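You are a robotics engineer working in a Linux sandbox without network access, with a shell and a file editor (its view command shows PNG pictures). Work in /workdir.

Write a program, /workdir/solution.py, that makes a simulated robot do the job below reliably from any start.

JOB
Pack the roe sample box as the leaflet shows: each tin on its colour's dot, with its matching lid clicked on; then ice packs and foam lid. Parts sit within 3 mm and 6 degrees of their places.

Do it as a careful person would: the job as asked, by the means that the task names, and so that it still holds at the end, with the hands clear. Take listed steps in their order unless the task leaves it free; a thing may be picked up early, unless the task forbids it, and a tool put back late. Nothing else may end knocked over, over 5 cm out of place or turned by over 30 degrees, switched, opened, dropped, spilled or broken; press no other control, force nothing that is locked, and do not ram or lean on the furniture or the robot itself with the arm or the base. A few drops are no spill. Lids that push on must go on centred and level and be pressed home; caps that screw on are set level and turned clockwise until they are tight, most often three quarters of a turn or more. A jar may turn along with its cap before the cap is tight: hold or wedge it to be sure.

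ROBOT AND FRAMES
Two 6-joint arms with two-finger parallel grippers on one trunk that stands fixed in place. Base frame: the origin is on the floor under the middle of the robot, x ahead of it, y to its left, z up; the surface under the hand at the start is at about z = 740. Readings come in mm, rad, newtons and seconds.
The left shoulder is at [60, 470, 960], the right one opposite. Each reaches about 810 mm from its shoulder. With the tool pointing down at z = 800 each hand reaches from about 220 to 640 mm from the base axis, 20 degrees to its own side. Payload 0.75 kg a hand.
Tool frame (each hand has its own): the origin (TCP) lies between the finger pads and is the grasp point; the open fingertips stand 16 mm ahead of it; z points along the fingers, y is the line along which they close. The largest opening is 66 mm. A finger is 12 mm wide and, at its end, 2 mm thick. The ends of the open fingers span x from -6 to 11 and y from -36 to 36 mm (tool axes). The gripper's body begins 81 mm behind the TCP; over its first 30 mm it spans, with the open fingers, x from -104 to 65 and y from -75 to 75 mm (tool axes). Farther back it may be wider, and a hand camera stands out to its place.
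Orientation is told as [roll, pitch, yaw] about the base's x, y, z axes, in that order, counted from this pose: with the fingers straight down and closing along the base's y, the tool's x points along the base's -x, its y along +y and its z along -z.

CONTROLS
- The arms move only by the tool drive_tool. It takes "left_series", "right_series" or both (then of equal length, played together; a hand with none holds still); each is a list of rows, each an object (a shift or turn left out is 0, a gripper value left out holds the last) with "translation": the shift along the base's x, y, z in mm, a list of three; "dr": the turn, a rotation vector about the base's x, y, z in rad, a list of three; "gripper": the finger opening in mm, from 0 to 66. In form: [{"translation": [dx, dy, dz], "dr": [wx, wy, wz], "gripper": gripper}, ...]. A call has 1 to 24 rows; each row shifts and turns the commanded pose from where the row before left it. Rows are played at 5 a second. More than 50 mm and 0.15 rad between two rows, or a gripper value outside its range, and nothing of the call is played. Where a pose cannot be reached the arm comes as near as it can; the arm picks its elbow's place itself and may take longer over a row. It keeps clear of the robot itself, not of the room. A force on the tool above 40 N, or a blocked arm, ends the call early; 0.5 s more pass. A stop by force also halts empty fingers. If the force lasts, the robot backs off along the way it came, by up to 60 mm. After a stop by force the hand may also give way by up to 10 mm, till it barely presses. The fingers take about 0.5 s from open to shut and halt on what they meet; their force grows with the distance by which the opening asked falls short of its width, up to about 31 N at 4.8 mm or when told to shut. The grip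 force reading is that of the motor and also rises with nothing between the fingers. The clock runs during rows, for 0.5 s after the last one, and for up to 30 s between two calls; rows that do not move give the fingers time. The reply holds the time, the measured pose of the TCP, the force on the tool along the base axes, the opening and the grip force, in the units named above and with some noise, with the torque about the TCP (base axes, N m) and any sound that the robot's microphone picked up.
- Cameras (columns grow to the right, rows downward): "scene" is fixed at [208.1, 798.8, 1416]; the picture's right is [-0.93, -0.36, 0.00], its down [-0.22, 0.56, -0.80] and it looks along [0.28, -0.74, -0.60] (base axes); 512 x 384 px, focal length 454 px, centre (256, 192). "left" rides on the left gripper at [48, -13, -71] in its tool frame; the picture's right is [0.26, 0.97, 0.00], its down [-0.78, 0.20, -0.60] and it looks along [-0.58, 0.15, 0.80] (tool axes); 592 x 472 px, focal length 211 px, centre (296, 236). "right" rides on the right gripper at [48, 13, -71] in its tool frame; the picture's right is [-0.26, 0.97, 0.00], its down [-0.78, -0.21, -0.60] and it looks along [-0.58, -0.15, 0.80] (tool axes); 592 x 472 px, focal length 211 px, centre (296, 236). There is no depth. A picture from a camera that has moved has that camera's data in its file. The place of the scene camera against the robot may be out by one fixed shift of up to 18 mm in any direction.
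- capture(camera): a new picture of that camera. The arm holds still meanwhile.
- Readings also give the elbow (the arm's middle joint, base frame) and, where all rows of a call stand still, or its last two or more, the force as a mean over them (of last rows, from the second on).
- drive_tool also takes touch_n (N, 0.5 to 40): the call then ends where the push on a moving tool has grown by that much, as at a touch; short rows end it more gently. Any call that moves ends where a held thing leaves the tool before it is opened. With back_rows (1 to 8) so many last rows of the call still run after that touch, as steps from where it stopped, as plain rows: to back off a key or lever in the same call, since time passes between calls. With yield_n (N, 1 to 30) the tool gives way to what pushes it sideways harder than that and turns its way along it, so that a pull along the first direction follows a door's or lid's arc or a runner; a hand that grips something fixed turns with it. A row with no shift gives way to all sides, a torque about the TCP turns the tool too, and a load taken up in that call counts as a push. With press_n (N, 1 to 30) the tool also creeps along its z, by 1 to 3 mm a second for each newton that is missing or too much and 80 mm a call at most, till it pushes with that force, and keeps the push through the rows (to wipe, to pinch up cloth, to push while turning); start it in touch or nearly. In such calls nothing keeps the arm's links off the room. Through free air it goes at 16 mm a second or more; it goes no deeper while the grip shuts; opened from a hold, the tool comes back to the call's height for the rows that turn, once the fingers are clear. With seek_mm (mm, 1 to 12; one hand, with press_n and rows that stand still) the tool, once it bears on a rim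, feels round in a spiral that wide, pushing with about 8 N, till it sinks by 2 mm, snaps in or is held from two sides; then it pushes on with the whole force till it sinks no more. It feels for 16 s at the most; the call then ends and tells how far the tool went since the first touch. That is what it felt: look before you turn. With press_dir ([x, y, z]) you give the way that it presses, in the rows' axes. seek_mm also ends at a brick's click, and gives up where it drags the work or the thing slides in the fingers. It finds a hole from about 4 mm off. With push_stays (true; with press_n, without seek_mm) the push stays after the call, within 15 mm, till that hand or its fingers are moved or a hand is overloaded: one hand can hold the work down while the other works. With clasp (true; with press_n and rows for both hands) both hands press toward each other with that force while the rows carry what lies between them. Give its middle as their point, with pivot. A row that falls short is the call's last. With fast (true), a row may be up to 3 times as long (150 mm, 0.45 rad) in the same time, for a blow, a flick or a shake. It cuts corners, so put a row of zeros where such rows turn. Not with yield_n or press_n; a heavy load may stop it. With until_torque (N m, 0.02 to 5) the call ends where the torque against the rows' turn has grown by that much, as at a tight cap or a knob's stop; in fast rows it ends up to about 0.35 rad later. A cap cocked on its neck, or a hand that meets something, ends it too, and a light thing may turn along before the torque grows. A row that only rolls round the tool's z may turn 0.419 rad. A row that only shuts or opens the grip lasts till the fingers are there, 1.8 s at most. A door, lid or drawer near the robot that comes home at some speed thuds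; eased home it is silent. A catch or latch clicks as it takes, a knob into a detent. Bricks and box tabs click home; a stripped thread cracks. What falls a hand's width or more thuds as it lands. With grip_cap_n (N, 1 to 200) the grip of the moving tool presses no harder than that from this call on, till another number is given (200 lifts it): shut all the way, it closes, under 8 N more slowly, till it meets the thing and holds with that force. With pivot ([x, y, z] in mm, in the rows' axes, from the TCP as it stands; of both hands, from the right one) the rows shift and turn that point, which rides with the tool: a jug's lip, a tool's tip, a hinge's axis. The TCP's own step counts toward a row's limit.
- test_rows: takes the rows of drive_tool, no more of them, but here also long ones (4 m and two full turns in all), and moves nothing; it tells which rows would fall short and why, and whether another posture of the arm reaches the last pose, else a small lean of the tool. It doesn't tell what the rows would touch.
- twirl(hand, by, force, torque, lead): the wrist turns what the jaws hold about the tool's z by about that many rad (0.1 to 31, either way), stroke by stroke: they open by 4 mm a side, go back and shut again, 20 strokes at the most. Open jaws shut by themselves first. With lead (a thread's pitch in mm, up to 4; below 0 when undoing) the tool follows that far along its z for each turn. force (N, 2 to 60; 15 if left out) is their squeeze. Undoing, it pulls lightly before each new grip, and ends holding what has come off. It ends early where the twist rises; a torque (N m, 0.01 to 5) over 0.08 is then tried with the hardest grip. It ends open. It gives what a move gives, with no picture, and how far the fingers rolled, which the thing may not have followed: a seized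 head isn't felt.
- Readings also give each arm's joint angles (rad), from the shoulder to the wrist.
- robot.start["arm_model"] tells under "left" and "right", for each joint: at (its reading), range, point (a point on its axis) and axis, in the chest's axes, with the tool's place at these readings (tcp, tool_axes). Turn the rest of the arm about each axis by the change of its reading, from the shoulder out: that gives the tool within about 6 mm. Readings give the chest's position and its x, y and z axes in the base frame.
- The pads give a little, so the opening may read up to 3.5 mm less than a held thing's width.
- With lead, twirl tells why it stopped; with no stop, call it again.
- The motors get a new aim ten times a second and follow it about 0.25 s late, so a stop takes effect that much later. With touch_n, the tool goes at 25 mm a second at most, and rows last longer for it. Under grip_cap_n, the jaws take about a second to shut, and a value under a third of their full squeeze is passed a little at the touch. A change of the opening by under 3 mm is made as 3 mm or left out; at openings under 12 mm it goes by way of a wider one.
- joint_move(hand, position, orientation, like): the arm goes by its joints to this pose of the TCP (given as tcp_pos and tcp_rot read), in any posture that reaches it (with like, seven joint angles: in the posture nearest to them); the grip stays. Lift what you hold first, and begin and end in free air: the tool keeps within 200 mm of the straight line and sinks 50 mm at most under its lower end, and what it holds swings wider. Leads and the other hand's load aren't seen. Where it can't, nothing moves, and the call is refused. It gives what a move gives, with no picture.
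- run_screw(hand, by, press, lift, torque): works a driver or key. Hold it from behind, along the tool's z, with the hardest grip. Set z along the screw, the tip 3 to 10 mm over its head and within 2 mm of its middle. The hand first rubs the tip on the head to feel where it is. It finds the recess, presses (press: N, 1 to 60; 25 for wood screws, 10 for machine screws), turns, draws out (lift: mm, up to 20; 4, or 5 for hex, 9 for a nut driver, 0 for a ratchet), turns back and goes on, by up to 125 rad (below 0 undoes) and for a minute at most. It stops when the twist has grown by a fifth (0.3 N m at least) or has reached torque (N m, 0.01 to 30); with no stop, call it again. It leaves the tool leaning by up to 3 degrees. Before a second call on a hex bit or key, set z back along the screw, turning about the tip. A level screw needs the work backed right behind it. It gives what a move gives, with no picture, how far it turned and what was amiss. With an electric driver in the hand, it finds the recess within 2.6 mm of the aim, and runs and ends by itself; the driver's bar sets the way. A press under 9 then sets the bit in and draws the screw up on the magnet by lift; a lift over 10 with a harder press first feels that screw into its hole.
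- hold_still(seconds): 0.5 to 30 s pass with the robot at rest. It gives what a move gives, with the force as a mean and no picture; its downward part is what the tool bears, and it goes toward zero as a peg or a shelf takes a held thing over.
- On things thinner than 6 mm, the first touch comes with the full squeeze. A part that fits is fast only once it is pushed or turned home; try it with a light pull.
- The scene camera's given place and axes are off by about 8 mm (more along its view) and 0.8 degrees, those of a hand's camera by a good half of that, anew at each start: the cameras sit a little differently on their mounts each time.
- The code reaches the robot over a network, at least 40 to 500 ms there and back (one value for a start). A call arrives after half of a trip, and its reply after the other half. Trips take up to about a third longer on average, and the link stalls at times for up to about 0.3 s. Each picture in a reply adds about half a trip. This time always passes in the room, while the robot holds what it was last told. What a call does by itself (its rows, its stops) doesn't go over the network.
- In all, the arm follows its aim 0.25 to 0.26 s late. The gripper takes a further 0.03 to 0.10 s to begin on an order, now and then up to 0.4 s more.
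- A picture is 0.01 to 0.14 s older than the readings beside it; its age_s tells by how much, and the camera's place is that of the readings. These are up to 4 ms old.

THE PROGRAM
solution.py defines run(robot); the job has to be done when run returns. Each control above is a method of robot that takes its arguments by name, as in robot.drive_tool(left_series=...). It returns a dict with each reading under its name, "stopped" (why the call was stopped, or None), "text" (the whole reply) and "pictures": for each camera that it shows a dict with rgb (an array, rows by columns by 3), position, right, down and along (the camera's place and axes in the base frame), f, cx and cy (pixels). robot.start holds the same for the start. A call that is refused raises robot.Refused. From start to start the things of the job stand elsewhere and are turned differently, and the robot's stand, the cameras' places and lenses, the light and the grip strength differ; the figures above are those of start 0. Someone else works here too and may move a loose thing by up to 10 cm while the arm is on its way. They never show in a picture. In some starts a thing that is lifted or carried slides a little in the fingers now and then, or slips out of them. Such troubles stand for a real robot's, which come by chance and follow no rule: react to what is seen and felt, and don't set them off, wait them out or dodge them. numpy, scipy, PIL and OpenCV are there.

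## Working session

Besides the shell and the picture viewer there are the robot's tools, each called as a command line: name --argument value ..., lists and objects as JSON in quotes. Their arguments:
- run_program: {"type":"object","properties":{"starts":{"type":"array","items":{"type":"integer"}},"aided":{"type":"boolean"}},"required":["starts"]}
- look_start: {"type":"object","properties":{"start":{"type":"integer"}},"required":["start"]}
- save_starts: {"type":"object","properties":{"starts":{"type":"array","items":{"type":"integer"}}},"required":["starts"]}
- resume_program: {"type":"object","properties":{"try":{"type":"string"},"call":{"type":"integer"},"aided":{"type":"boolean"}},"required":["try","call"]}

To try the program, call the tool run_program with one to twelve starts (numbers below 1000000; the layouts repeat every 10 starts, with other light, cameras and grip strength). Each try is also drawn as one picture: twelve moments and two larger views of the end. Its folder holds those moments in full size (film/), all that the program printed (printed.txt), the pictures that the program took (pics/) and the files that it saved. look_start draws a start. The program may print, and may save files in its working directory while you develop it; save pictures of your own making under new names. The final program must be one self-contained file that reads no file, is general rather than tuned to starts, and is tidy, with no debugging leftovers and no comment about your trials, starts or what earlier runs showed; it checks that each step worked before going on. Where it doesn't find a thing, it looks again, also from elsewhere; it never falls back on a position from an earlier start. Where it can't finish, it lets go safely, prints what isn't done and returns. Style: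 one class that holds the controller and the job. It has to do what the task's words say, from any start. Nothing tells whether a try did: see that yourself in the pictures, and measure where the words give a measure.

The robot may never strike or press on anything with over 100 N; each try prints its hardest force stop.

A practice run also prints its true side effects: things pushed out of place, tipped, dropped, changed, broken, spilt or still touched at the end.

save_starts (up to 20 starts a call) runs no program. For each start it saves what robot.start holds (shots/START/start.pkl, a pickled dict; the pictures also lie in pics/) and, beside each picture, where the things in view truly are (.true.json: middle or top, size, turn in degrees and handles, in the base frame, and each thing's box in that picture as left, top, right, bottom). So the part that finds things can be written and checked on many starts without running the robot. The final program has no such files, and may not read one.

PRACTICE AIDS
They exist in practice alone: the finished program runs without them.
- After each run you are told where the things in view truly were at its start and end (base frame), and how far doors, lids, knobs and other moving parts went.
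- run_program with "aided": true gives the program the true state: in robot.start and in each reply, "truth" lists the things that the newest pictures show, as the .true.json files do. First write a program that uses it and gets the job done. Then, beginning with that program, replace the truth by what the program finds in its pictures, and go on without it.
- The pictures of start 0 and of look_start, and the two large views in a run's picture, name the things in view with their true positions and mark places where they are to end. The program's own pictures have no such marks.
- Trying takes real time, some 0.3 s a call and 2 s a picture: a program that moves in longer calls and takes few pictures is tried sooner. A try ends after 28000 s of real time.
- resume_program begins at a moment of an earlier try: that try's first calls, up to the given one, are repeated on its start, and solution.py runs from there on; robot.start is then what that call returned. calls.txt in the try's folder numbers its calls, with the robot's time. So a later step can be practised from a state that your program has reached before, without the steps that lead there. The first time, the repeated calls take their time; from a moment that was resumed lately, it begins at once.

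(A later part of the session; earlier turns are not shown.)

View /workdir/v/leaf.png

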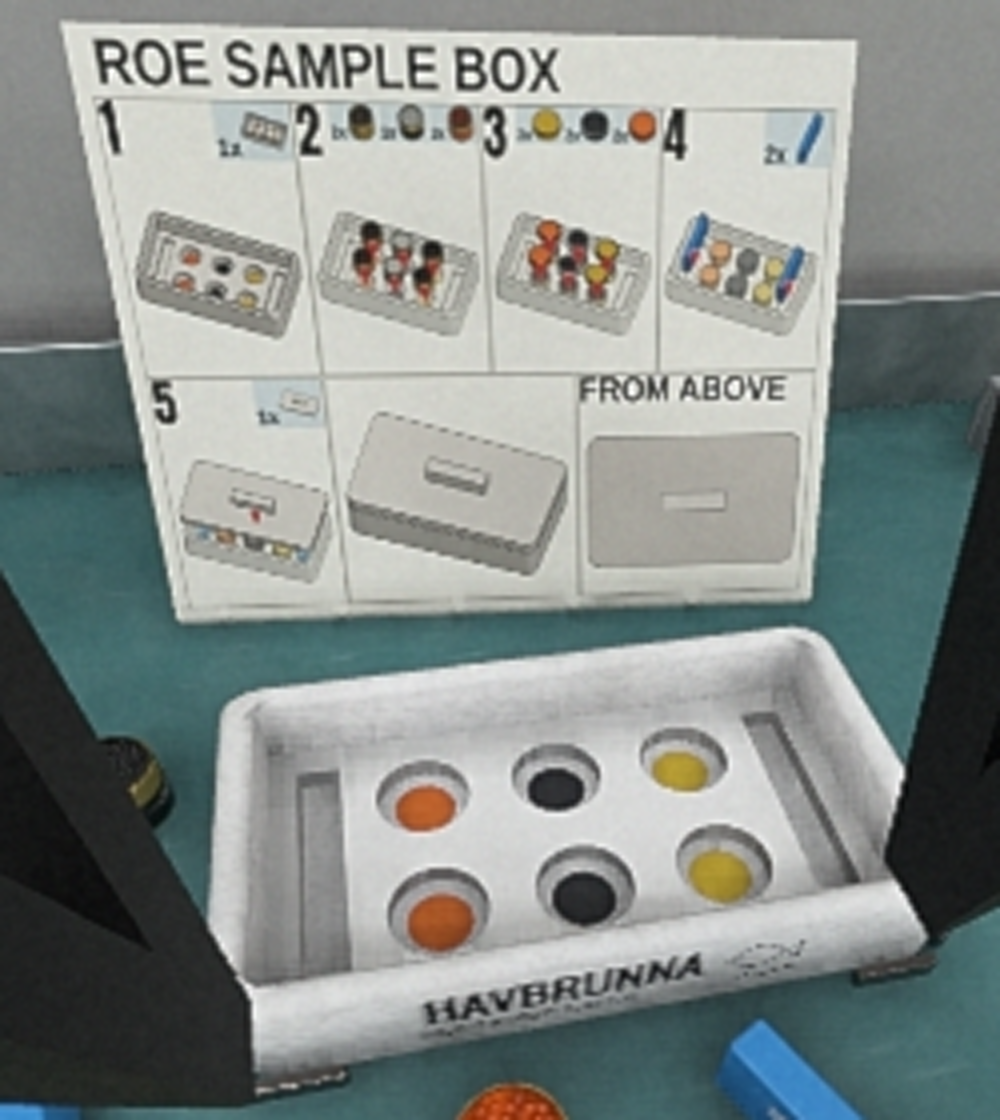

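View /workdir/v/sc0.png

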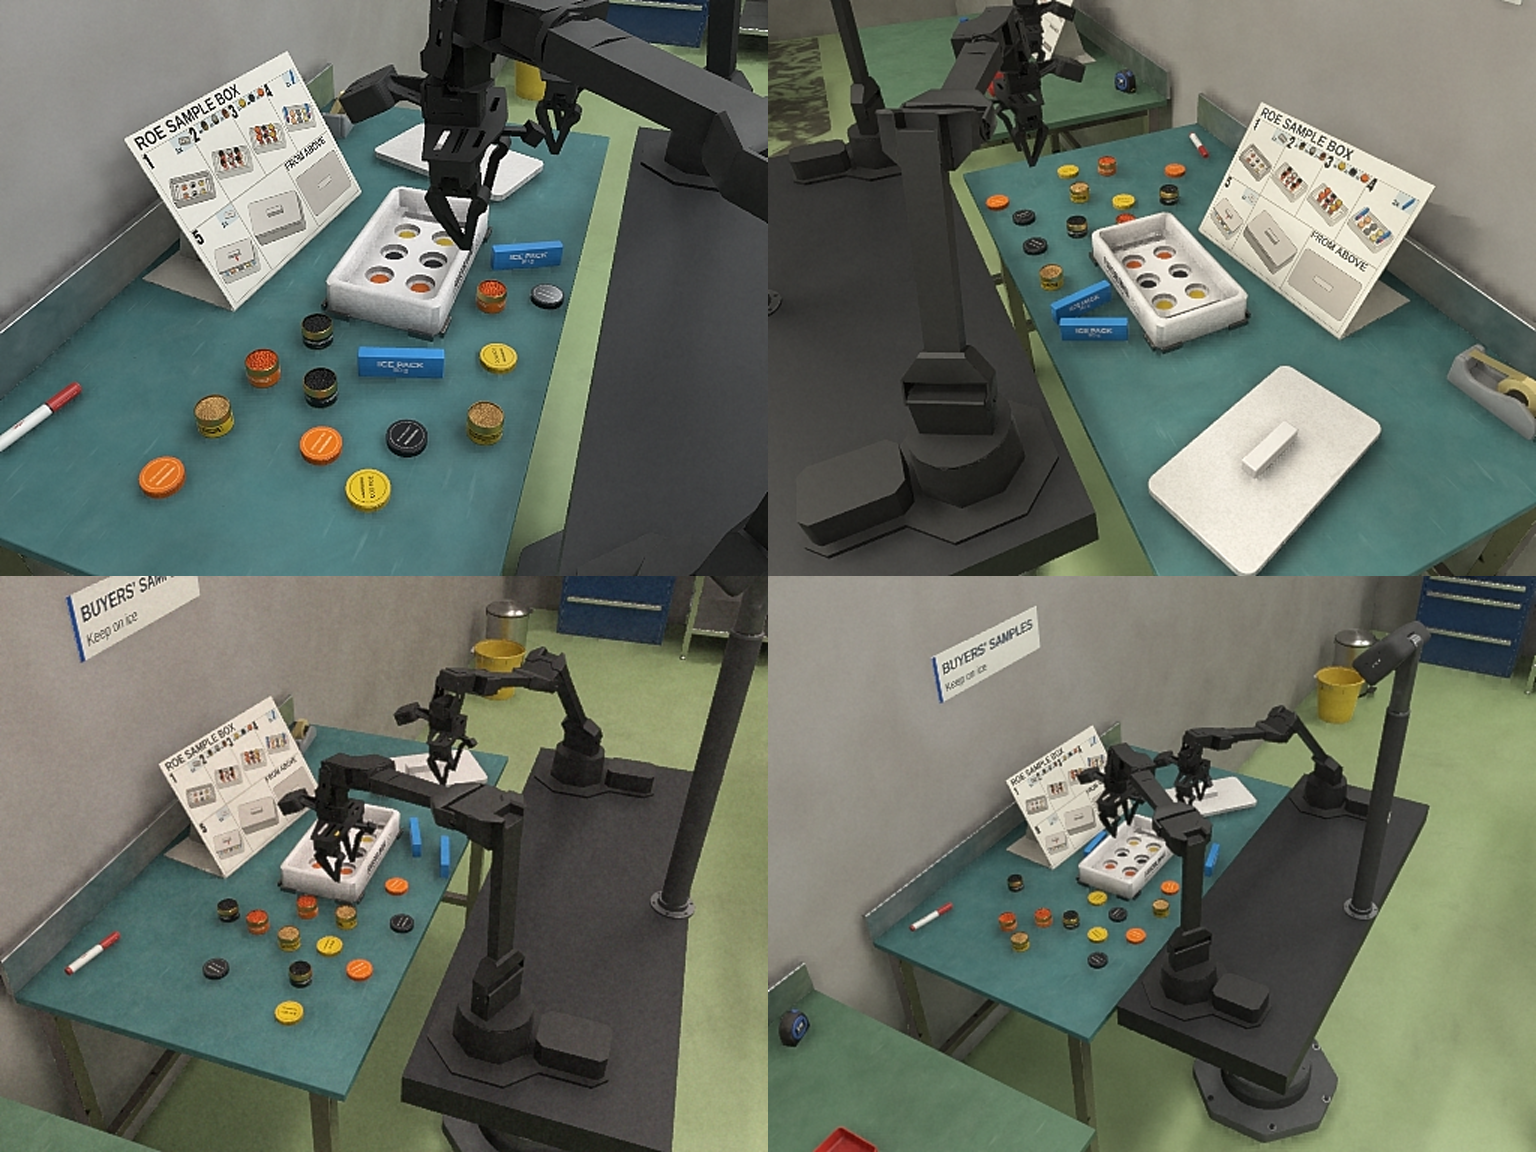

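View /workdir/v/sc1.png

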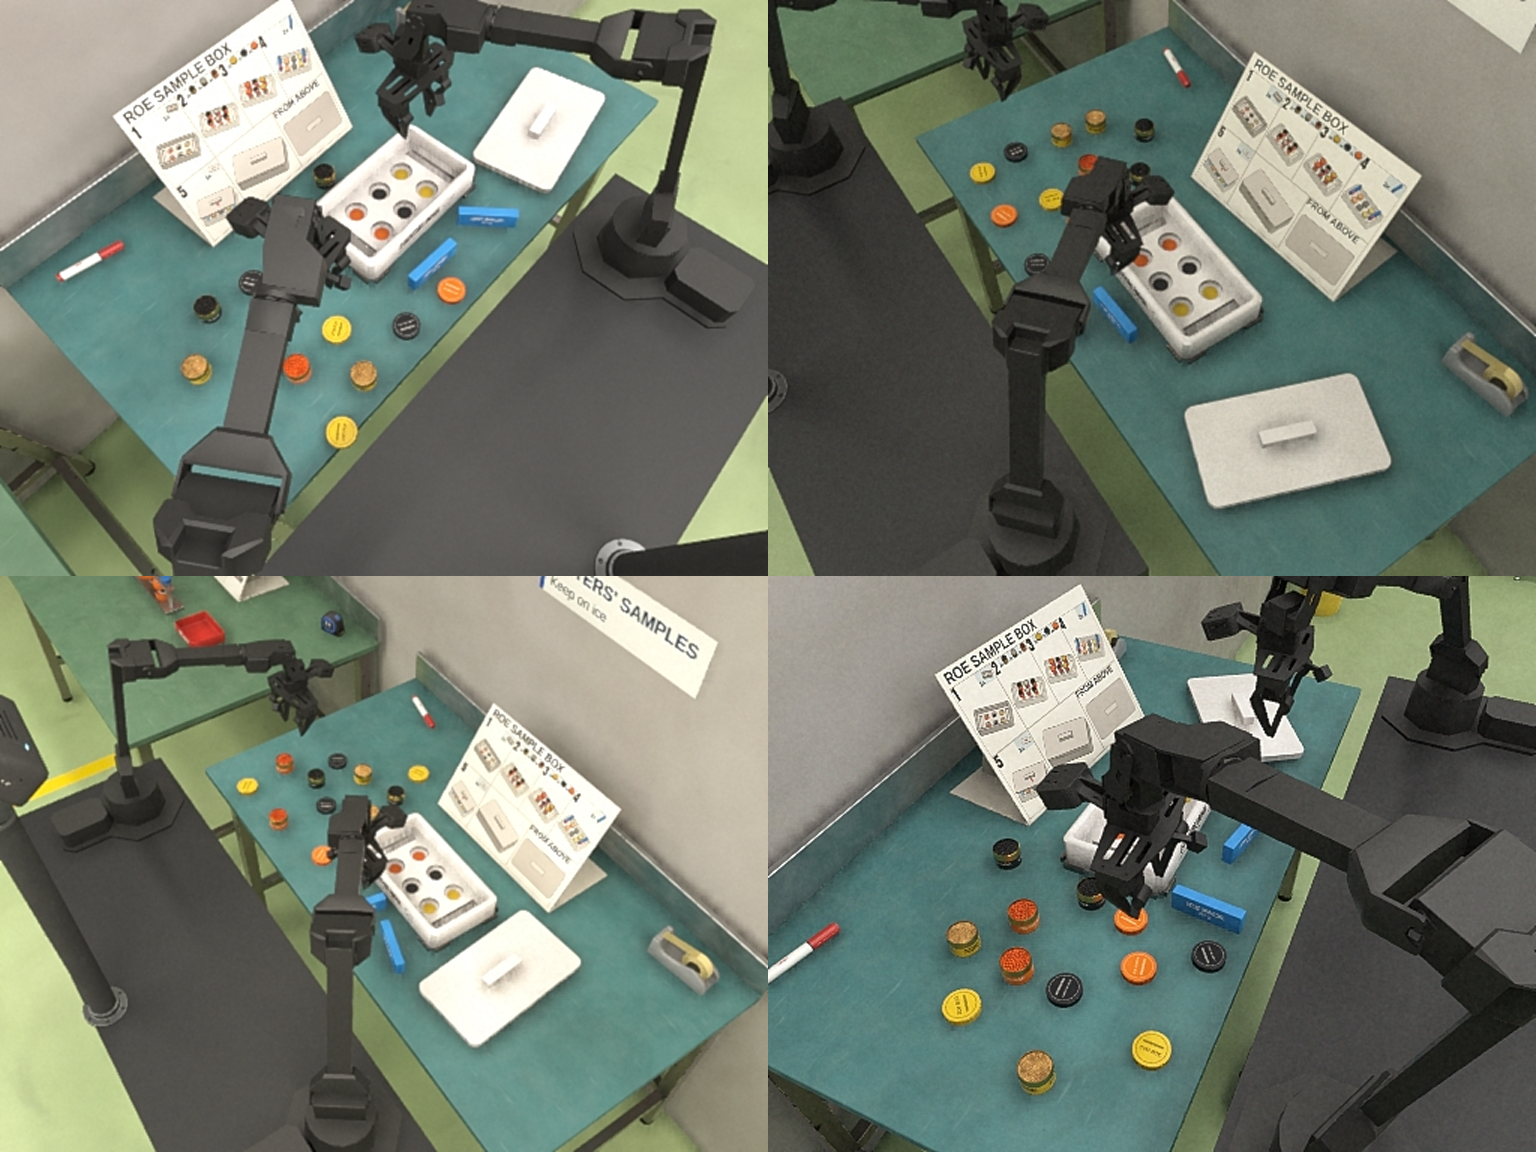

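View /workdir/v/sc2.png

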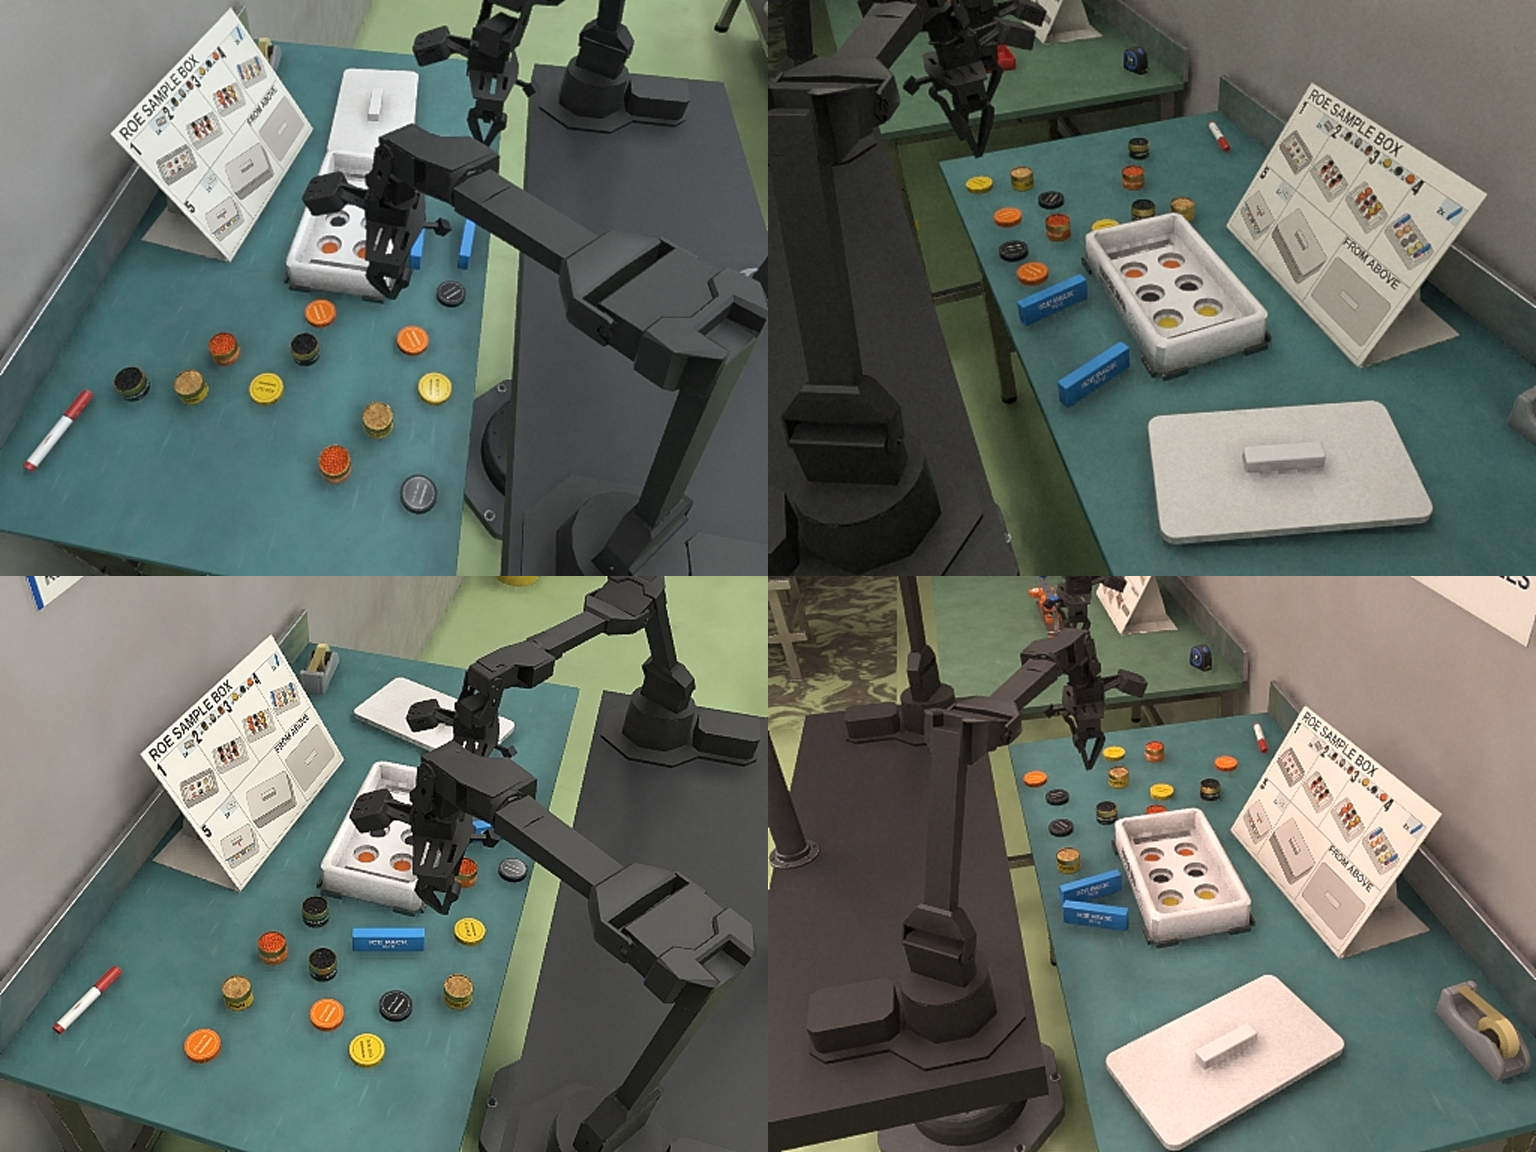

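```bash
cd /workdir; cat > truth.py <<'E'
import json,glob
def truth(i):
    out=[]
    for c in ('scene','left','right'):
        for t in json.load(open(f'shots/{i}/pics/000_{c}.true.json'))['things']:
            if not any(o['name']==t['name'] and o['centre']==t['centre'] for o in out): out.append(t)
    return sorted(out,key=lambda t:t['name'])
E
python3 -c "
from truth import *
import pickle
for i in list(range(10))+[10,11,12]:
    s=pickle.load(open(f'shots/{i}/start.pkl','rb'))
    print(i,s['left_tcp_pos'],s['right_tcp_pos'],s['left_tcp_rot'],s['pictures']['scene']['position'],s['pictures']['scene']['f'],s['pictures']['left']['f'],s['pictures']['right']['f'],s['chest position'],s['arm_model']['left']['point'][1])
    for t in truth(i): print('   ',t['name'],t['centre'],t['yaw'],t['size'], [k for k in t if k not in ('name','centre','yaw','size','tilt','foot_top_z','box')])
"
```

```text
0 [329.0, 257.5, 1084.0] [284.3, -48.0, 1043.7] [0.009, 0.012, -0.002] [ 208.1  798.8 1416. ] 454.3 210.6 210.6 [-0.2, 0.0, 960.0] [60.0, 470.0, 0.0]
    black roe tin [518.0, 229.0, 757.0] 9.0 [46.0, 46.0, 34.0] []
    black roe tin [571.0, 125.0, 757.0] -61.0 [46.0, 46.0, 34.0] []
    black tin lid [383.0, 262.0, 746.0] 75.0 [53.0, 53.0, 12.0] []
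    black tin lid [265.0, -90.0, 746.0] -14.0 [53.0, 53.0, 12.0] []
    foam box lid [526.0, -493.0, 762.0] -19.0 [326.0, 186.0, 44.0] []
    foam sample box [495.0, -100.0, 771.0] -90.0 [326.0, 186.0, 62.0] []
    orange roe tin [610.0, 222.0, 757.0] -104.0 [46.0, 46.0, 34.0] []
    orange roe tin [347.0, -46.0, 757.0] 19.0 [46.0, 46.0, 34.0] []
    orange tin lid [480.0, 311.0, 746.0] 82.0 [53.0, 53.0, 12.0] []
    orange tin lid [640.0, 421.0, 746.0] 80.0 [53.0, 53.0, 12.0] []
    small ice pack [431.0, 148.0, 760.0] -162.0 [120.0, 20.0, 40.0] []
    small ice pack [316.0, -174.0, 760.0] -153.0 [120.0, 20.0, 40.0] []
    yellow roe tin [627.0, 322.0, 757.0] 77.0 [46.0, 46.0, 34.0] []
    yellow roe tin [294.0, 214.0, 757.0] -66.0 [46.0, 46.0, 34.0] []
    yellow tin lid [307.0, 79.0, 746.0] 115.0 [53.0, 53.0, 12.0] []
    yellow tin lid [400.0, 353.0, 746.0] -64.0 [53.0, 53.0, 12.0] []
1 [391.8, 299.8, 1039.8] [279.4, -71.2, 1050.5] [0.009, 0.011, -0.002] [  73.  -982.2 1498.6] 400.6 210.6 210.6 [-0.1, 0.0, 960.0] [60.0, 470.0, 0.0]
    black roe tin [404.0, 102.0, 757.0] 63.0 [46.0, 46.0, 34.0] []
    black roe tin [649.0, 134.0, 757.0] 110.0 [46.0, 46.0, 34.0] []
    black tin lid [312.0, 210.0, 746.0] 11.0 [53.0, 53.0, 12.0] []
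    black tin lid [301.0, 88.0, 746.0] -60.0 [53.0, 53.0, 12.0] []
    foam box lid [447.0, -585.0, 762.0] 19.0 [326.0, 186.0, 44.0] []
    foam sample box [495.0, -150.0, 771.0] -90.0 [326.0, 186.0, 62.0] []
    orange roe tin [572.0, 336.0, 757.0] 36.0 [46.0, 46.0, 34.0] []
    orange roe tin [504.0, 60.0, 757.0] 20.0 [46.0, 46.0, 34.0] []
    orange tin lid [274.0, 302.0, 746.0] 173.0 [53.0, 53.0, 12.0] []
    orange tin lid [727.0, 253.0, 746.0] -35.0 [53.0, 53.0, 12.0] []
    small ice pack [323.0, -147.0, 760.0] -169.0 [120.0, 20.0, 40.0] []
    small ice pack [317.0, -228.0, 760.0] -26.0 [120.0, 20.0, 40.0] []
    yellow roe tin [462.0, 242.0, 757.0] 40.0 [46.0, 46.0, 34.0] []
    yellow roe tin [296.0, -46.0, 757.0] -145.0 [46.0, 46.0, 34.0] []
    yellow tin lid [477.0, 371.0, 746.0] 169.0 [53.0, 53.0, 12.0] []
    yellow tin lid [546.0, 170.0, 746.0] 146.0 [53.0, 53.0, 12.0] []
2 [389.5, 315.7, 1008.8] [288.4, -13.3, 1049.5] [0.003, 0.014, -0.002] [ -74.3 1409.  1854.8] 527.5 210.6 210.6 [-0.0, 0.0, 960.0] [60.0, 470.0, 0.0]
    black roe tin [466.0, 371.0, 757.0] -11.0 [46.0, 46.0, 34.0] []
    black roe tin [698.0, 242.0, 757.0] 52.0 [46.0, 46.0, 34.0] []
    black tin lid [639.0, 405.0, 746.0] -14.0 [53.0, 53.0, 12.0] []
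    black tin lid [330.0, 143.0, 746.0] 87.0 [53.0, 53.0, 12.0] []
    foam box lid [482.0, -496.0, 762.0] -146.0 [326.0, 186.0, 44.0] []
    foam sample box [545.0, -50.0, 771.0] -90.0 [326.0, 186.0, 62.0] []
    orange roe tin [620.0, 255.0, 757.0] -94.0 [46.0, 46.0, 34.0] []
    orange roe tin [541.0, 172.0, 757.0] -134.0 [46.0, 46.0, 34.0] []
    orange tin lid [364.0, 310.0, 746.0] -122.0 [53.0, 53.0, 12.0] []
    orange tin lid [383.0, 23.0, 746.0] -105.0 [53.0, 53.0, 12.0] []
    small ice pack [308.0, -111.0, 760.0] -74.0 [120.0, 20.0, 40.0] []
    small ice pack [401.0, -167.0, 760.0] 112.0 [120.0, 20.0, 40.0] []
    yellow roe tin [534.0, 282.0, 757.0] 138.0 [46.0, 46.0, 34.0] []
    yellow roe tin [447.0, 177.0, 757.0] 24.0 [46.0, 46.0, 34.0] []
    yellow tin lid [447.0, 465.0, 746.0] -172.0 [53.0, 53.0, 12.0] []
    yellow tin lid [448.0, 265.0, 746.0] -86.0 [53.0, 53.0, 12.0] []
3 [348.3, 284.3, 1089.9] [288.1, 2.6, 1017.3] [0.007, 0.01, 0.0] [-512.  1654.3 2162.2] 527.5 210.6 210.6 [-0.1, -0.0, 960.0] [60.0, 470.0, 0.0]
    black roe tin [495.0, 331.0, 757.0] 146.0 [46.0, 46.0, 34.0] []
    black roe tin [731.0, 272.0, 757.0] -8.0 [46.0, 46.0, 34.0] []
    black tin lid [350.0, 421.0, 746.0] -12.0 [53.0, 53.0, 12.0] []
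    black tin lid [400.0, 239.0, 746.0] -98.0 [53.0, 53.0, 12.0] []
    foam box lid [458.0, -408.0, 762.0] -131.0 [326.0, 186.0, 44.0] []
    foam sample box [495.0, 0.0, 771.0] -90.0 [326.0, 186.0, 62.0] []
    orange roe tin [567.0, 360.0, 757.0] -89.0 [46.0, 46.0, 34.0] []
    orange roe tin [643.0, 422.0, 757.0] -177.0 [46.0, 46.0, 34.0] []
    orange tin lid [310.0, 293.0, 746.0] 178.0 [53.0, 53.0, 12.0] []
    orange tin lid [329.0, 63.0, 746.0] 107.0 [53.0, 53.0, 12.0] []
    small ice pack [275.0, -104.0, 760.0] 105.0 [120.0, 20.0, 40.0] []
    small ice pack [623.0, 6.0, 760.0] -85.0 [120.0, 20.0, 40.0] []
    yellow roe tin [564.0, 471.0, 757.0] 108.0 [46.0, 46.0, 34.0] []
    yellow roe tin [301.0, 168.0, 757.0] -118.0 [46.0, 46.0, 34.0] []
    yellow tin lid [488.0, 207.0, 746.0] 84.0 [53.0, 53.0, 12.0] []
    yellow tin lid [403.0, 339.0, 746.0] -21.0 [53.0, 53.0, 12.0] []
4 [349.7, 40.8, 1009.5] [461.6, -320.2, 1002.9] [0.016, 0.01, -0.005] [  15.6  234.  1712.9] 381.4 210.6 210.6 [-0.1, -0.0, 960.0] [60.0, 470.0, 0.0]
    black roe tin [590.0, 115.0, 757.0] -47.0 [46.0, 46.0, 34.0] []
    black roe tin [647.0, -255.0, 757.0] -20.0 [46.0, 46.0, 34.0] []
    black tin lid [575.0, 18.0, 746.0] 25.0 [53.0, 53.0, 12.0] []
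    black tin lid [291.0, -112.0, 746.0] 61.0 [53.0, 53.0, 12.0] []
    foam box lid [386.0, -681.0, 762.0] -80.0 [326.0, 186.0, 44.0] []
    foam sample box [495.0, -300.0, 771.0] -90.0 [326.0, 186.0, 62.0] []
    orange roe tin [379.0, 84.0, 757.0] -77.0 [46.0, 46.0, 34.0] []
    orange roe tin [514.0, -76.0, 757.0] -81.0 [46.0, 46.0, 34.0] []
    orange tin lid [360.0, 231.0, 746.0] 153.0 [53.0, 53.0, 12.0] []
    orange tin lid [276.0, -226.0, 746.0] -164.0 [53.0, 53.0, 12.0] []
    small ice pack [337.0, -241.0, 760.0] -93.0 [120.0, 20.0, 40.0] []
    small ice pack [324.0, -401.0, 760.0] 39.0 [120.0, 20.0, 40.0] []
    yellow roe tin [281.0, 15.0, 757.0] 66.0 [46.0, 46.0, 34.0] []
    yellow roe tin [512.0, 206.0, 757.0] -132.0 [46.0, 46.0, 34.0] []
    yellow tin lid [243.0, 112.0, 746.0] -52.0 [53.0, 53.0, 12.0] []
    yellow tin lid [383.0, -19.0, 746.0] 120.0 [53.0, 53.0, 12.0] []
5 [403.7, 252.0, 1018.4] [386.7, -155.4, 964.6] [0.009, 0.012, -0.003] [  -4.3 -845.3 2050.8] 527.5 210.6 210.6 [0.1, -0.1, 959.9] [60.0, 470.0, 0.0]
    black roe tin [715.0, 213.0, 757.0] 118.0 [46.0, 46.0, 34.0] []
    black roe tin [633.0, 108.0, 757.0] -57.0 [46.0, 46.0, 34.0] []
    black tin lid [446.0, 325.0, 746.0] 176.0 [53.0, 53.0, 12.0] []
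    black tin lid [333.0, 31.0, 746.0] -32.0 [53.0, 53.0, 12.0] []
    foam box lid [510.0, -538.0, 762.0] 159.0 [326.0, 186.0, 44.0] []
    foam sample box [545.0, -150.0, 771.0] -90.0 [326.0, 186.0, 62.0] []
    orange roe tin [554.0, 190.0, 757.0] -128.0 [46.0, 46.0, 34.0] []
    orange roe tin [552.0, 105.0, 757.0] 6.0 [46.0, 46.0, 34.0] []
    orange tin lid [338.0, 179.0, 746.0] 107.0 [53.0, 53.0, 12.0] []
    orange tin lid [458.0, 73.0, 746.0] -51.0 [53.0, 53.0, 12.0] []
    small ice pack [318.0, -94.0, 760.0] -83.0 [120.0, 20.0, 40.0] []
    small ice pack [397.0, -162.0, 760.0] 93.0 [120.0, 20.0, 40.0] []
    yellow roe tin [638.0, 297.0, 757.0] -99.0 [46.0, 46.0, 34.0] []
    yellow roe tin [553.0, 304.0, 757.0] -24.0 [46.0, 46.0, 34.0] []
    yellow tin lid [355.0, 309.0, 746.0] -107.0 [53.0, 53.0, 12.0] []
    yellow tin lid [443.0, 161.0, 746.0] -14.0 [53.0, 53.0, 12.0] []
6 [454.0, 369.6, 987.2] [343.2, -77.7, 964.4] [0.003, 0.012, -0.002] [-165.1 -932.  2249.7] 527.5 210.6 210.6 [0.1, -0.0, 960.0] [60.0, 470.0, 0.0]
    black roe tin [505.0, 383.0, 757.0] -14.0 [46.0, 46.0, 34.0] []
    black roe tin [645.0, 216.0, 757.0] -13.0 [46.0, 46.0, 34.0] []
    black tin lid [591.0, 417.0, 746.0] -34.0 [53.0, 53.0, 12.0] []
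    black tin lid [481.0, 294.0, 746.0] 150.0 [53.0, 53.0, 12.0] []
    foam box lid [536.0, -350.0, 762.0] 5.0 [326.0, 186.0, 44.0] []
    foam sample box [545.0, -50.0, 771.0] -90.0 [326.0, 186.0, 62.0] []
    orange roe tin [352.0, 313.0, 757.0] 54.0 [46.0, 46.0, 34.0] []
    orange roe tin [463.0, 479.0, 757.0] -164.0 [46.0, 46.0, 34.0] []
    orange tin lid [397.0, 49.0, 746.0] 47.0 [53.0, 53.0, 12.0] []
    orange tin lid [388.0, 156.0, 746.0] 31.0 [53.0, 53.0, 12.0] []
    small ice pack [376.0, -35.0, 760.0] 170.0 [120.0, 20.0, 40.0] []
    small ice pack [378.0, -162.0, 760.0] -107.0 [120.0, 20.0, 40.0] []
    yellow roe tin [617.0, 328.0, 757.0] 94.0 [46.0, 46.0, 34.0] []
    yellow roe tin [551.0, 197.0, 757.0] -143.0 [46.0, 46.0, 34.0] []
    yellow tin lid [344.0, 466.0, 746.0] 43.0 [53.0, 53.0, 12.0] []
    yellow tin lid [746.0, 256.0, 746.0] -66.0 [53.0, 53.0, 12.0] []
7 [338.6, 330.7, 1008.9] [288.3, -15.9, 1049.4] [0.005, 0.012, 0.0] [ 137.8  757.9 1527.6] 429.5 210.6 210.6 [-0.0, -0.1, 960.0] [60.0, 470.0, 0.0]
    black roe tin [504.0, 166.0, 757.0] -141.0 [46.0, 46.0, 34.0] []
    black roe tin [678.0, 144.0, 757.0] -114.0 [46.0, 46.0, 34.0] []
    black tin lid [457.0, 338.0, 746.0] -83.0 [53.0, 53.0, 12.0] []
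    black tin lid [287.0, 196.0, 746.0] -51.0 [53.0, 53.0, 12.0] []
    foam box lid [449.0, -442.0, 762.0] 123.0 [326.0, 186.0, 44.0] []
    foam sample box [495.0, -50.0, 771.0] -90.0 [326.0, 186.0, 62.0] []
    orange roe tin [537.0, 337.0, 757.0] -99.0 [46.0, 46.0, 34.0] []
    orange roe tin [578.0, 252.0, 757.0] 177.0 [46.0, 46.0, 34.0] []
    orange tin lid [375.0, 260.0, 746.0] 103.0 [53.0, 53.0, 12.0] []
    orange tin lid [425.0, 181.0, 746.0] -9.0 [53.0, 53.0, 12.0] []
    small ice pack [319.0, 120.0, 760.0] 176.0 [120.0, 20.0, 40.0] []
    small ice pack [320.0, -68.0, 760.0] 79.0 [120.0, 20.0, 40.0] []
    yellow roe tin [638.0, 327.0, 757.0] -164.0 [46.0, 46.0, 34.0] []
    yellow roe tin [424.0, 468.0, 757.0] -125.0 [46.0, 46.0, 34.0] []
    yellow tin lid [303.0, 374.0, 746.0] -180.0 [53.0, 53.0, 12.0] []
    yellow tin lid [575.0, 423.0, 746.0] 135.0 [53.0, 53.0, 12.0] []
8 [366.8, 198.8, 993.2] [281.8, -59.8, 1048.8] [0.01, 0.011, -0.004] [ 298.1  668.1 1578.2] 391.2 210.6 210.6 [0.0, -0.0, 960.1] [60.0, 470.0, 0.0]
    black roe tin [771.0, 311.0, 757.0] 139.0 [46.0, 46.0, 34.0] []
    black roe tin [516.0, 198.0, 757.0] -163.0 [46.0, 46.0, 34.0] []
    black tin lid [295.0, 397.0, 746.0] 80.0 [53.0, 53.0, 12.0] []
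    black tin lid [291.0, 31.0, 746.0] 47.0 [53.0, 53.0, 12.0] []
    foam box lid [526.0, -467.0, 762.0] -84.0 [326.0, 186.0, 44.0] []
    foam sample box [495.0, -100.0, 771.0] -90.0 [326.0, 186.0, 62.0] []
    orange roe tin [649.0, 222.0, 757.0] 165.0 [46.0, 46.0, 34.0] []
    orange roe tin [421.0, 380.0, 757.0] -79.0 [46.0, 46.0, 34.0] []
    orange tin lid [343.0, 142.0, 746.0] 123.0 [53.0, 53.0, 12.0] []
    orange tin lid [511.0, 116.0, 746.0] -59.0 [53.0, 53.0, 12.0] []
    small ice pack [274.0, -95.0, 760.0] 88.0 [120.0, 20.0, 40.0] []
    small ice pack [367.0, -79.0, 760.0] 93.0 [120.0, 20.0, 40.0] []
    yellow roe tin [676.0, 299.0, 757.0] 73.0 [46.0, 46.0, 34.0] []
    yellow roe tin [373.0, 301.0, 757.0] -89.0 [46.0, 46.0, 34.0] []
    yellow tin lid [294.0, 226.0, 746.0] -83.0 [53.0, 53.0, 12.0] []
    yellow tin lid [560.0, 276.0, 746.0] 179.0 [53.0, 53.0, 12.0] []
9 [330.9, 122.4, 1037.6] [271.9, -94.9, 1062.4] [0.009, 0.012, -0.002] [ 158.7 -991.4 1471.9] 474.8 210.6 210.6 [-0.1, -0.1, 960.1] [60.0, 470.0, 0.0]
    black roe tin [699.0, 350.0, 757.0] -59.0 [46.0, 46.0, 34.0] []
    black roe tin [603.0, 98.0, 757.0] 178.0 [46.0, 46.0, 34.0] []
    black tin lid [457.0, 230.0, 746.0] -132.0 [53.0, 53.0, 12.0] []
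    black tin lid [341.0, 84.0, 746.0] -5.0 [53.0, 53.0, 12.0] []
    foam box lid [527.0, -529.0, 762.0] 162.0 [326.0, 186.0, 44.0] []
    foam sample box [545.0, -150.0, 771.0] -90.0 [326.0, 186.0, 62.0] []
    orange roe tin [435.0, 111.0, 757.0] -158.0 [46.0, 46.0, 34.0] []
    orange roe tin [637.0, 232.0, 757.0] -116.0 [46.0, 46.0, 34.0] []
    orange tin lid [354.0, 3.0, 746.0] -60.0 [53.0, 53.0, 12.0] []
    orange tin lid [361.0, 200.0, 746.0] 10.0 [53.0, 53.0, 12.0] []
    small ice pack [361.0, -97.0, 760.0] -166.0 [120.0, 20.0, 40.0] []
    small ice pack [365.0, -285.0, 760.0] -159.0 [120.0, 20.0, 40.0] []
    yellow roe tin [423.0, 319.0, 757.0] 157.0 [46.0, 46.0, 34.0] []
    yellow roe tin [675.0, 75.0, 757.0] -161.0 [46.0, 46.0, 34.0] []
    yellow tin lid [338.0, 348.0, 746.0] -58.0 [53.0, 53.0, 12.0] []
    yellow tin lid [521.0, 85.0, 746.0] 0.0 [53.0, 53.0, 12.0] []
10 [320.0, 268.3, 1050.9] [347.0, -53.6, 963.7] [0.009, 0.012, -0.001] [ 192.1  964.5 1799.7] 527.5 210.6 210.6 [0.1, -0.2, 960.2] [60.0, 470.0, 0.0]
    black roe tin [518.0, 229.0, 757.0] 9.0 [46.0, 46.0, 34.0] []
    black roe tin [571.0, 125.0, 757.0] -61.0 [46.0, 46.0, 34.0] []
    black tin lid [383.0, 262.0, 746.0] 75.0 [53.0, 53.0, 12.0] []
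    black tin lid [265.0, -90.0, 746.0] -14.0 [53.0, 53.0, 12.0] []
    foam box lid [526.0, -493.0, 762.0] -19.0 [326.0, 186.0, 44.0] []
    foam sample box [495.0, -100.0, 771.0] -90.0 [326.0, 186.0, 62.0] []
    orange roe tin [610.0, 222.0, 757.0] -104.0 [46.0, 46.0, 34.0] []
    orange roe tin [347.0, -46.0, 757.0] 19.0 [46.0, 46.0, 34.0] []
    orange tin lid [480.0, 311.0, 746.0] 82.0 [53.0, 53.0, 12.0] []
    orange tin lid [640.0, 421.0, 746.0] 80.0 [53.0, 53.0, 12.0] []
    small ice pack [431.0, 148.0, 760.0] -162.0 [120.0, 20.0, 40.0] []
    small ice pack [316.0, -174.0, 760.0] -153.0 [120.0, 20.0, 40.0] []
    yellow roe tin [627.0, 322.0, 757.0] 77.0 [46.0, 46.0, 34.0] []
    yellow roe tin [294.0, 214.0, 757.0] -66.0 [46.0, 46.0, 34.0] []
    yellow tin lid [307.0, 79.0, 746.0] 115.0 [53.0, 53.0, 12.0] []
    yellow tin lid [400.0, 353.0, 746.0] -64.0 [53.0, 53.0, 12.0] []
11 [392.1, 313.6, 1068.3] [337.5, -99.6, 1026.1] [0.009, 0.012, -0.002] [  149.6 -1304.8  1697.8] 527.5 210.6 210.6 [0.0, 0.0, 959.8] [60.0, 470.0, 0.0]
    black roe tin [404.0, 102.0, 757.0] 63.0 [46.0, 46.0, 34.0] []
    black roe tin [649.0, 134.0, 757.0] 110.0 [46.0, 46.0, 34.0] []
    black tin lid [312.0, 210.0, 746.0] 11.0 [53.0, 53.0, 12.0] []
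    black tin lid [301.0, 88.0, 746.0] -60.0 [53.0, 53.0, 12.0] []
    foam box lid [447.0, -585.0, 762.0] 19.0 [326.0, 186.0, 44.0] []
    foam sample box [495.0, -150.0, 771.0] -90.0 [326.0, 186.0, 62.0] []
    orange roe tin [572.0, 336.0, 757.0] 36.0 [46.0, 46.0, 34.0] []
    orange roe tin [504.0, 60.0, 757.0] 20.0 [46.0, 46.0, 34.0] []
    orange tin lid [274.0, 302.0, 746.0] 173.0 [53.0, 53.0, 12.0] []
    orange tin lid [727.0, 253.0, 746.0] -35.0 [53.0, 53.0, 12.0] []
    small ice pack [323.0, -147.0, 760.0] -169.0 [120.0, 20.0, 40.0] []
    small ice pack [317.0, -228.0, 760.0] -26.0 [120.0, 20.0, 40.0] []
    yellow roe tin [462.0, 242.0, 757.0] 40.0 [46.0, 46.0, 34.0] []
    yellow roe tin [296.0, -46.0, 757.0] -145.0 [46.0, 46.0, 34.0] []
    yellow tin lid [477.0, 371.0, 746.0] 169.0 [53.0, 53.0, 12.0] []
    yellow tin lid [546.0, 170.0, 746.0] 146.0 [53.0, 53.0, 12.0] []
12 [380.0, 301.1, 996.8] [350.6, -32.3, 963.4] [0.005, 0.014, -0.002] [ 117.4 1187.9 2200.5] 527.5 210.6 210.6 [0.1, 0.1, 959.9] [60.0, 470.0, 0.0]
    black roe tin [466.0, 371.0, 757.0] -11.0 [46.0, 46.0, 34.0] []
    black roe tin [698.0, 242.0, 757.0] 52.0 [46.0, 46.0, 34.0] []
    black tin lid [639.0, 405.0, 746.0] -14.0 [53.0, 53.0, 12.0] []
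    black tin lid [330.0, 143.0, 746.0] 87.0 [53.0, 53.0, 12.0] []
    foam box lid [482.0, -496.0, 762.0] -146.0 [326.0, 186.0, 44.0] []
    foam sample box [545.0, -50.0, 771.0] -90.0 [326.0, 186.0, 62.0] []
    orange roe tin [620.0, 255.0, 757.0] -94.0 [46.0, 46.0, 34.0] []
    orange roe tin [541.0, 172.0, 757.0] -134.0 [46.0, 46.0, 34.0] []
    orange tin lid [364.0, 310.0, 746.0] -122.0 [53.0, 53.0, 12.0] []
    orange tin lid [383.0, 23.0, 746.0] -105.0 [53.0, 53.0, 12.0] []
    small ice pack [308.0, -111.0, 760.0] -74.0 [120.0, 20.0, 40.0] []
    small ice pack [401.0, -167.0, 760.0] 112.0 [120.0, 20.0, 40.0] []
    yellow roe tin [534.0, 282.0, 757.0] 138.0 [46.0, 46.0, 34.0] []
    yellow roe tin [447.0, 177.0, 757.0] 24.0 [46.0, 46.0, 34.0] []
    yellow tin lid [447.0, 465.0, 746.0] -172.0 [53.0, 53.0, 12.0] []
    yellow tin lid [448.0, 265.0, 746.0] -86.0 [53.0, 53.0, 12.0] []
```

look_start --start 4

```text
time: 0.0
left_tcp_pos: [349.7, 40.8, 1009.5]
left_tcp_rot: [0.016, 0.01, -0.005]
left_wrist_force: [1.0, -0.5, 0.6]
left_ft_torque: [0.04, 0.0, 0.0]
left_opening: 66.1
left_grip_force: 0.1
left_joint angles: [0.977, 0.627, 0.0, 0.806, 0.0, 1.728, 0.97]
left_elbow: [185.0, 283.9, 1168.0]
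right_tcp_pos: [461.6, -320.2, 1002.9]
right_tcp_rot: [-0.003, 0.014, 0.003]
right_wrist_force: [0.2, 0.6, 0.4]
right_ft_torque: [-0.02, 0.04, -0.01]
right_opening: 66.1
right_grip_force: 0.1
right_joint angles: [0.356, 0.257, 0.0, 1.424, 0.002, 1.478, 0.353]
right_elbow: [185.1, -422.9, 1235.0]
chest position: [-0.1, -0.0, 960.0]
chest axes: [[1.0, 0.0, 0.0], [0.0, 1.0, 0.0], [0.0, 0.0, 1.0]]
pictures: runs/002_start4/pics/000_scene.png, runs/002_start4/pics/000_right.png, runs/002_start4/pics/000_left.png
```

View /workdir/runs/002_start4/pics/000_right.png

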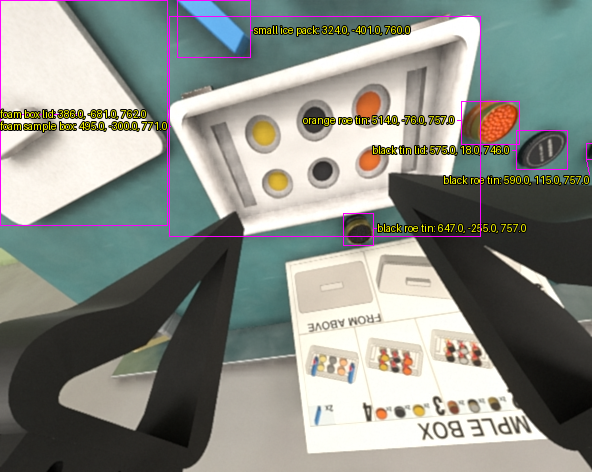

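```bash
cd /workdir; python3 -c "
import pickle,cv2,numpy as np
for g in range(2):
  ims=[]
  for i in range(g*5+1,g*5+5):
    s=pickle.load(open(f'shots/{i}/start.pkl','rb'))
    ims.append(np.hstack([s['pictures'][c]['rgb'][:,:,::-1] for c in ('right','left')]))
  cv2.imwrite(f'v/h{g}.png',np.vstack(ims[:3]))
"
```

```text
(no output)
```

View /workdir/v/h0.png

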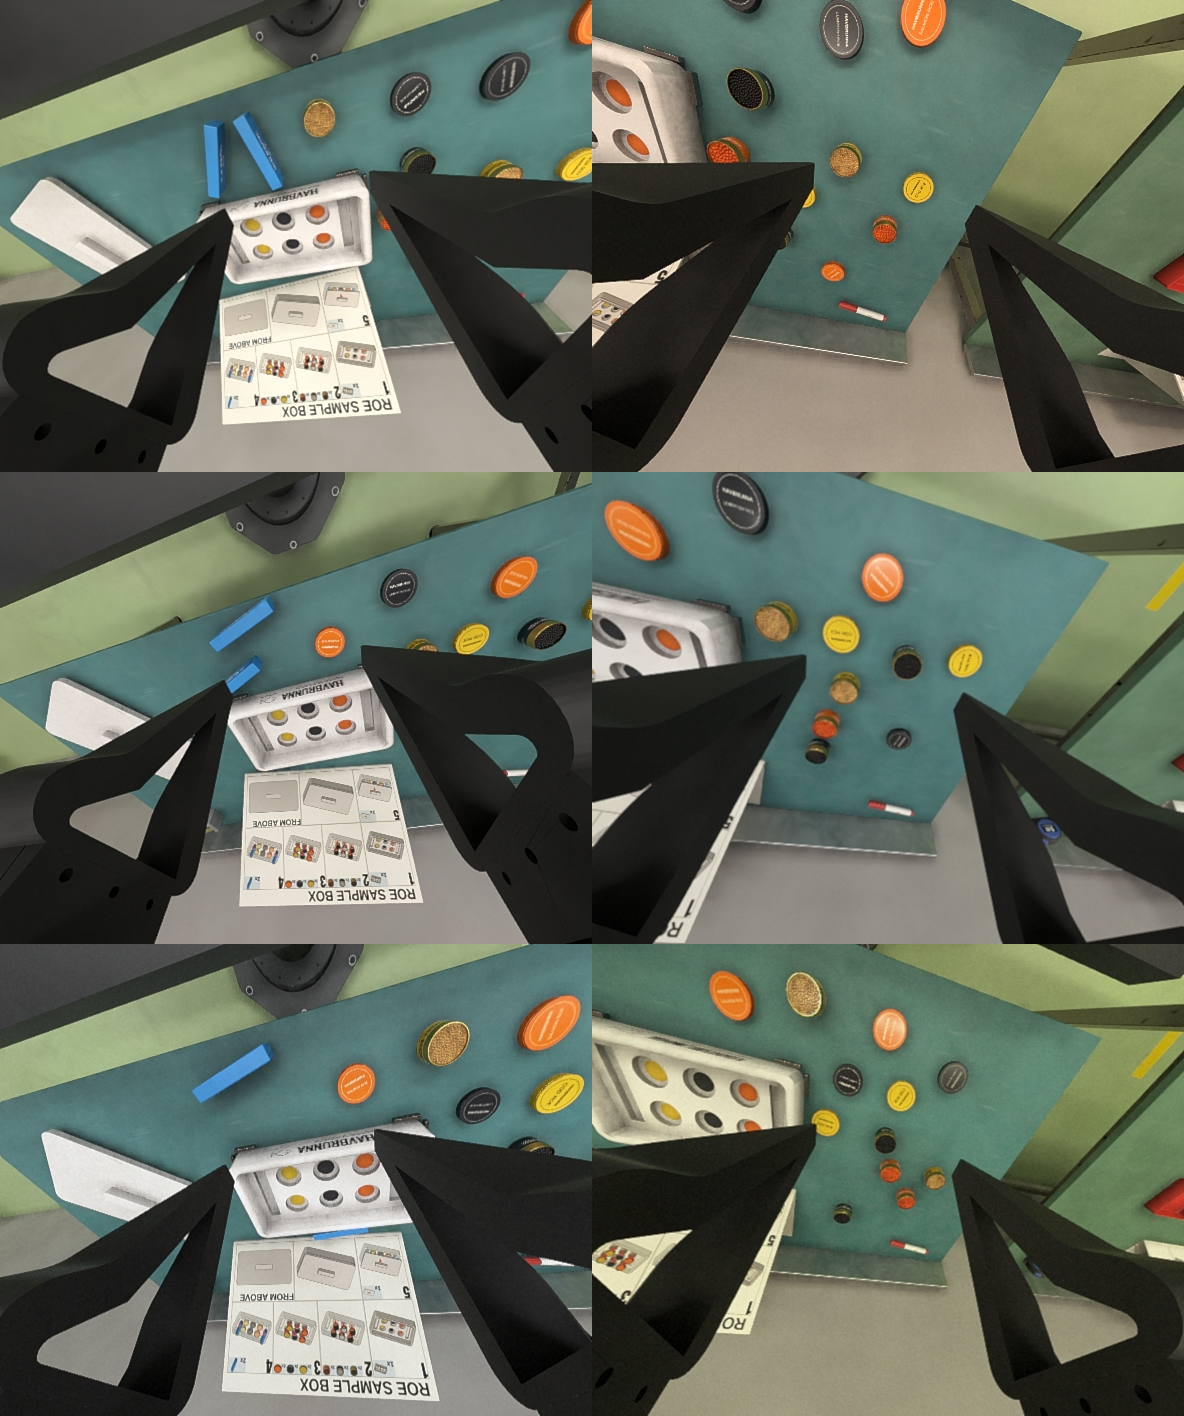

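```bash
cd /workdir; cat > base.py <<'E'
import numpy as np, pickle, time
from scipy.spatial.transform import Rotation as Rot
R0=np.diag([-1.,1,-1])
SH={'left':np.array([60.,470,960]),'right':np.array([60.,-470,960])}
def rot_of(rpy): return Rot.from_euler('xyz',rpy).as_matrix()@R0
def pose_R(az,tilt):
    return Rot.from_euler('z',az).as_matrix()@Rot.from_euler('y',-tilt).as_matrix()@R0
class B:
    def __init__(s,robot):
        s.r=robot; s.last=robot.start; s.log=[]
        s.cmd={h:s.pose(h) for h in SH}
    def pose(s,h): return np.array(s.last[h+'_tcp_pos']),rot_of(s.last[h+'_tcp_rot'])
    def rec(s,tag,rep,**k):
        s.last=rep
        d={a:b for a,b in rep.items()}; d['tag']=tag; d['cmd']={h:(p.copy(),R.copy()) for h,(p,R) in s.cmd.items()}; d.update(k); s.log.append(d)
    def move(s,h,p,R=None,g=None,step=40,extra=0,**k):
        p0,Ra=s.cmd[h]; p=np.array(p,float)
        if R is None: R=Ra
        w=Rot.from_matrix(R@Ra.T).as_rotvec()
        n=int(max(1,np.ceil(np.linalg.norm(p-p0)/step),np.ceil(np.linalg.norm(w)/0.12)))
        row={'translation':((p-p0)/n).tolist(),'dr':(w/n).tolist()}
        if g is not None: row['gripper']=g
        rows=[row]*n+[{}]*extra
        s.cmd[h]=(p,R)
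        for i in range(0,len(rows),24):
            t=time.time(); rep=s.r.drive_tool(**{h+'_series':rows[i:i+24]},**k)
            s.rec('move',rep,hand=h,wall=time.time()-t)
        pm,Rm=s.pose(h)
        print(h,'cmd',p.round(1),'err',(pm-p).round(1),np.degrees(Rot.from_matrix(Rm@R.T).as_rotvec()).round(1),'F',rep[h+'_wrist_force'],'t',rep['time'],rep['stopped'],list(rep['pictures']),round(time.time()-t,2))
        return rep
    def cap(s,c):
        t=time.time(); rep=s.r.capture(camera=c); l=s.last; s.rec('cap',rep,hand=c,wall=time.time()-t); return rep
    def az(s,h,p): return np.arctan2(p[1]-SH[h][1],p[0]-SH[h][0])
    def save(s,n='log.pkl'): pickle.dump((s.r.start,s.log),open(n,'wb'))
E
cat > e1.py <<'E'
def run(robot):
    b=B(robot)
    print([m for m in dir(robot) if not m.startswith('_')])
    h='right'
    r=b.move('left',[330,400,1000])
    print(r['text'])
    for (x,y,z,t) in [(400,-150,1000,0),(450,-130,950,0),(490,-100,900,0),(490,-100,900,20),(490,-100,860,30),(495,-160,860,0),(520,-40,850,30),(460,-170,850,15),(460,-170,900,-15),(450,-450,950,0),(480,-480,880,0)]:
        p=np.array([x,y,z]); b.move(h,p,pose_R(b.az(h,p),np.radians(t)),extra=2); r=b.cap(h)
    print(r['text']); print(r.keys())
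    b.move(h,[480,-480,950])
    for g in (50,40,20,0):
        b.move(h,[480,-480,950],g=g,extra=3); b.cap(h)
    b.cap('scene')
    b.save()
E
cat base.py e1.py > solution.py
```

```text
(no output)
```

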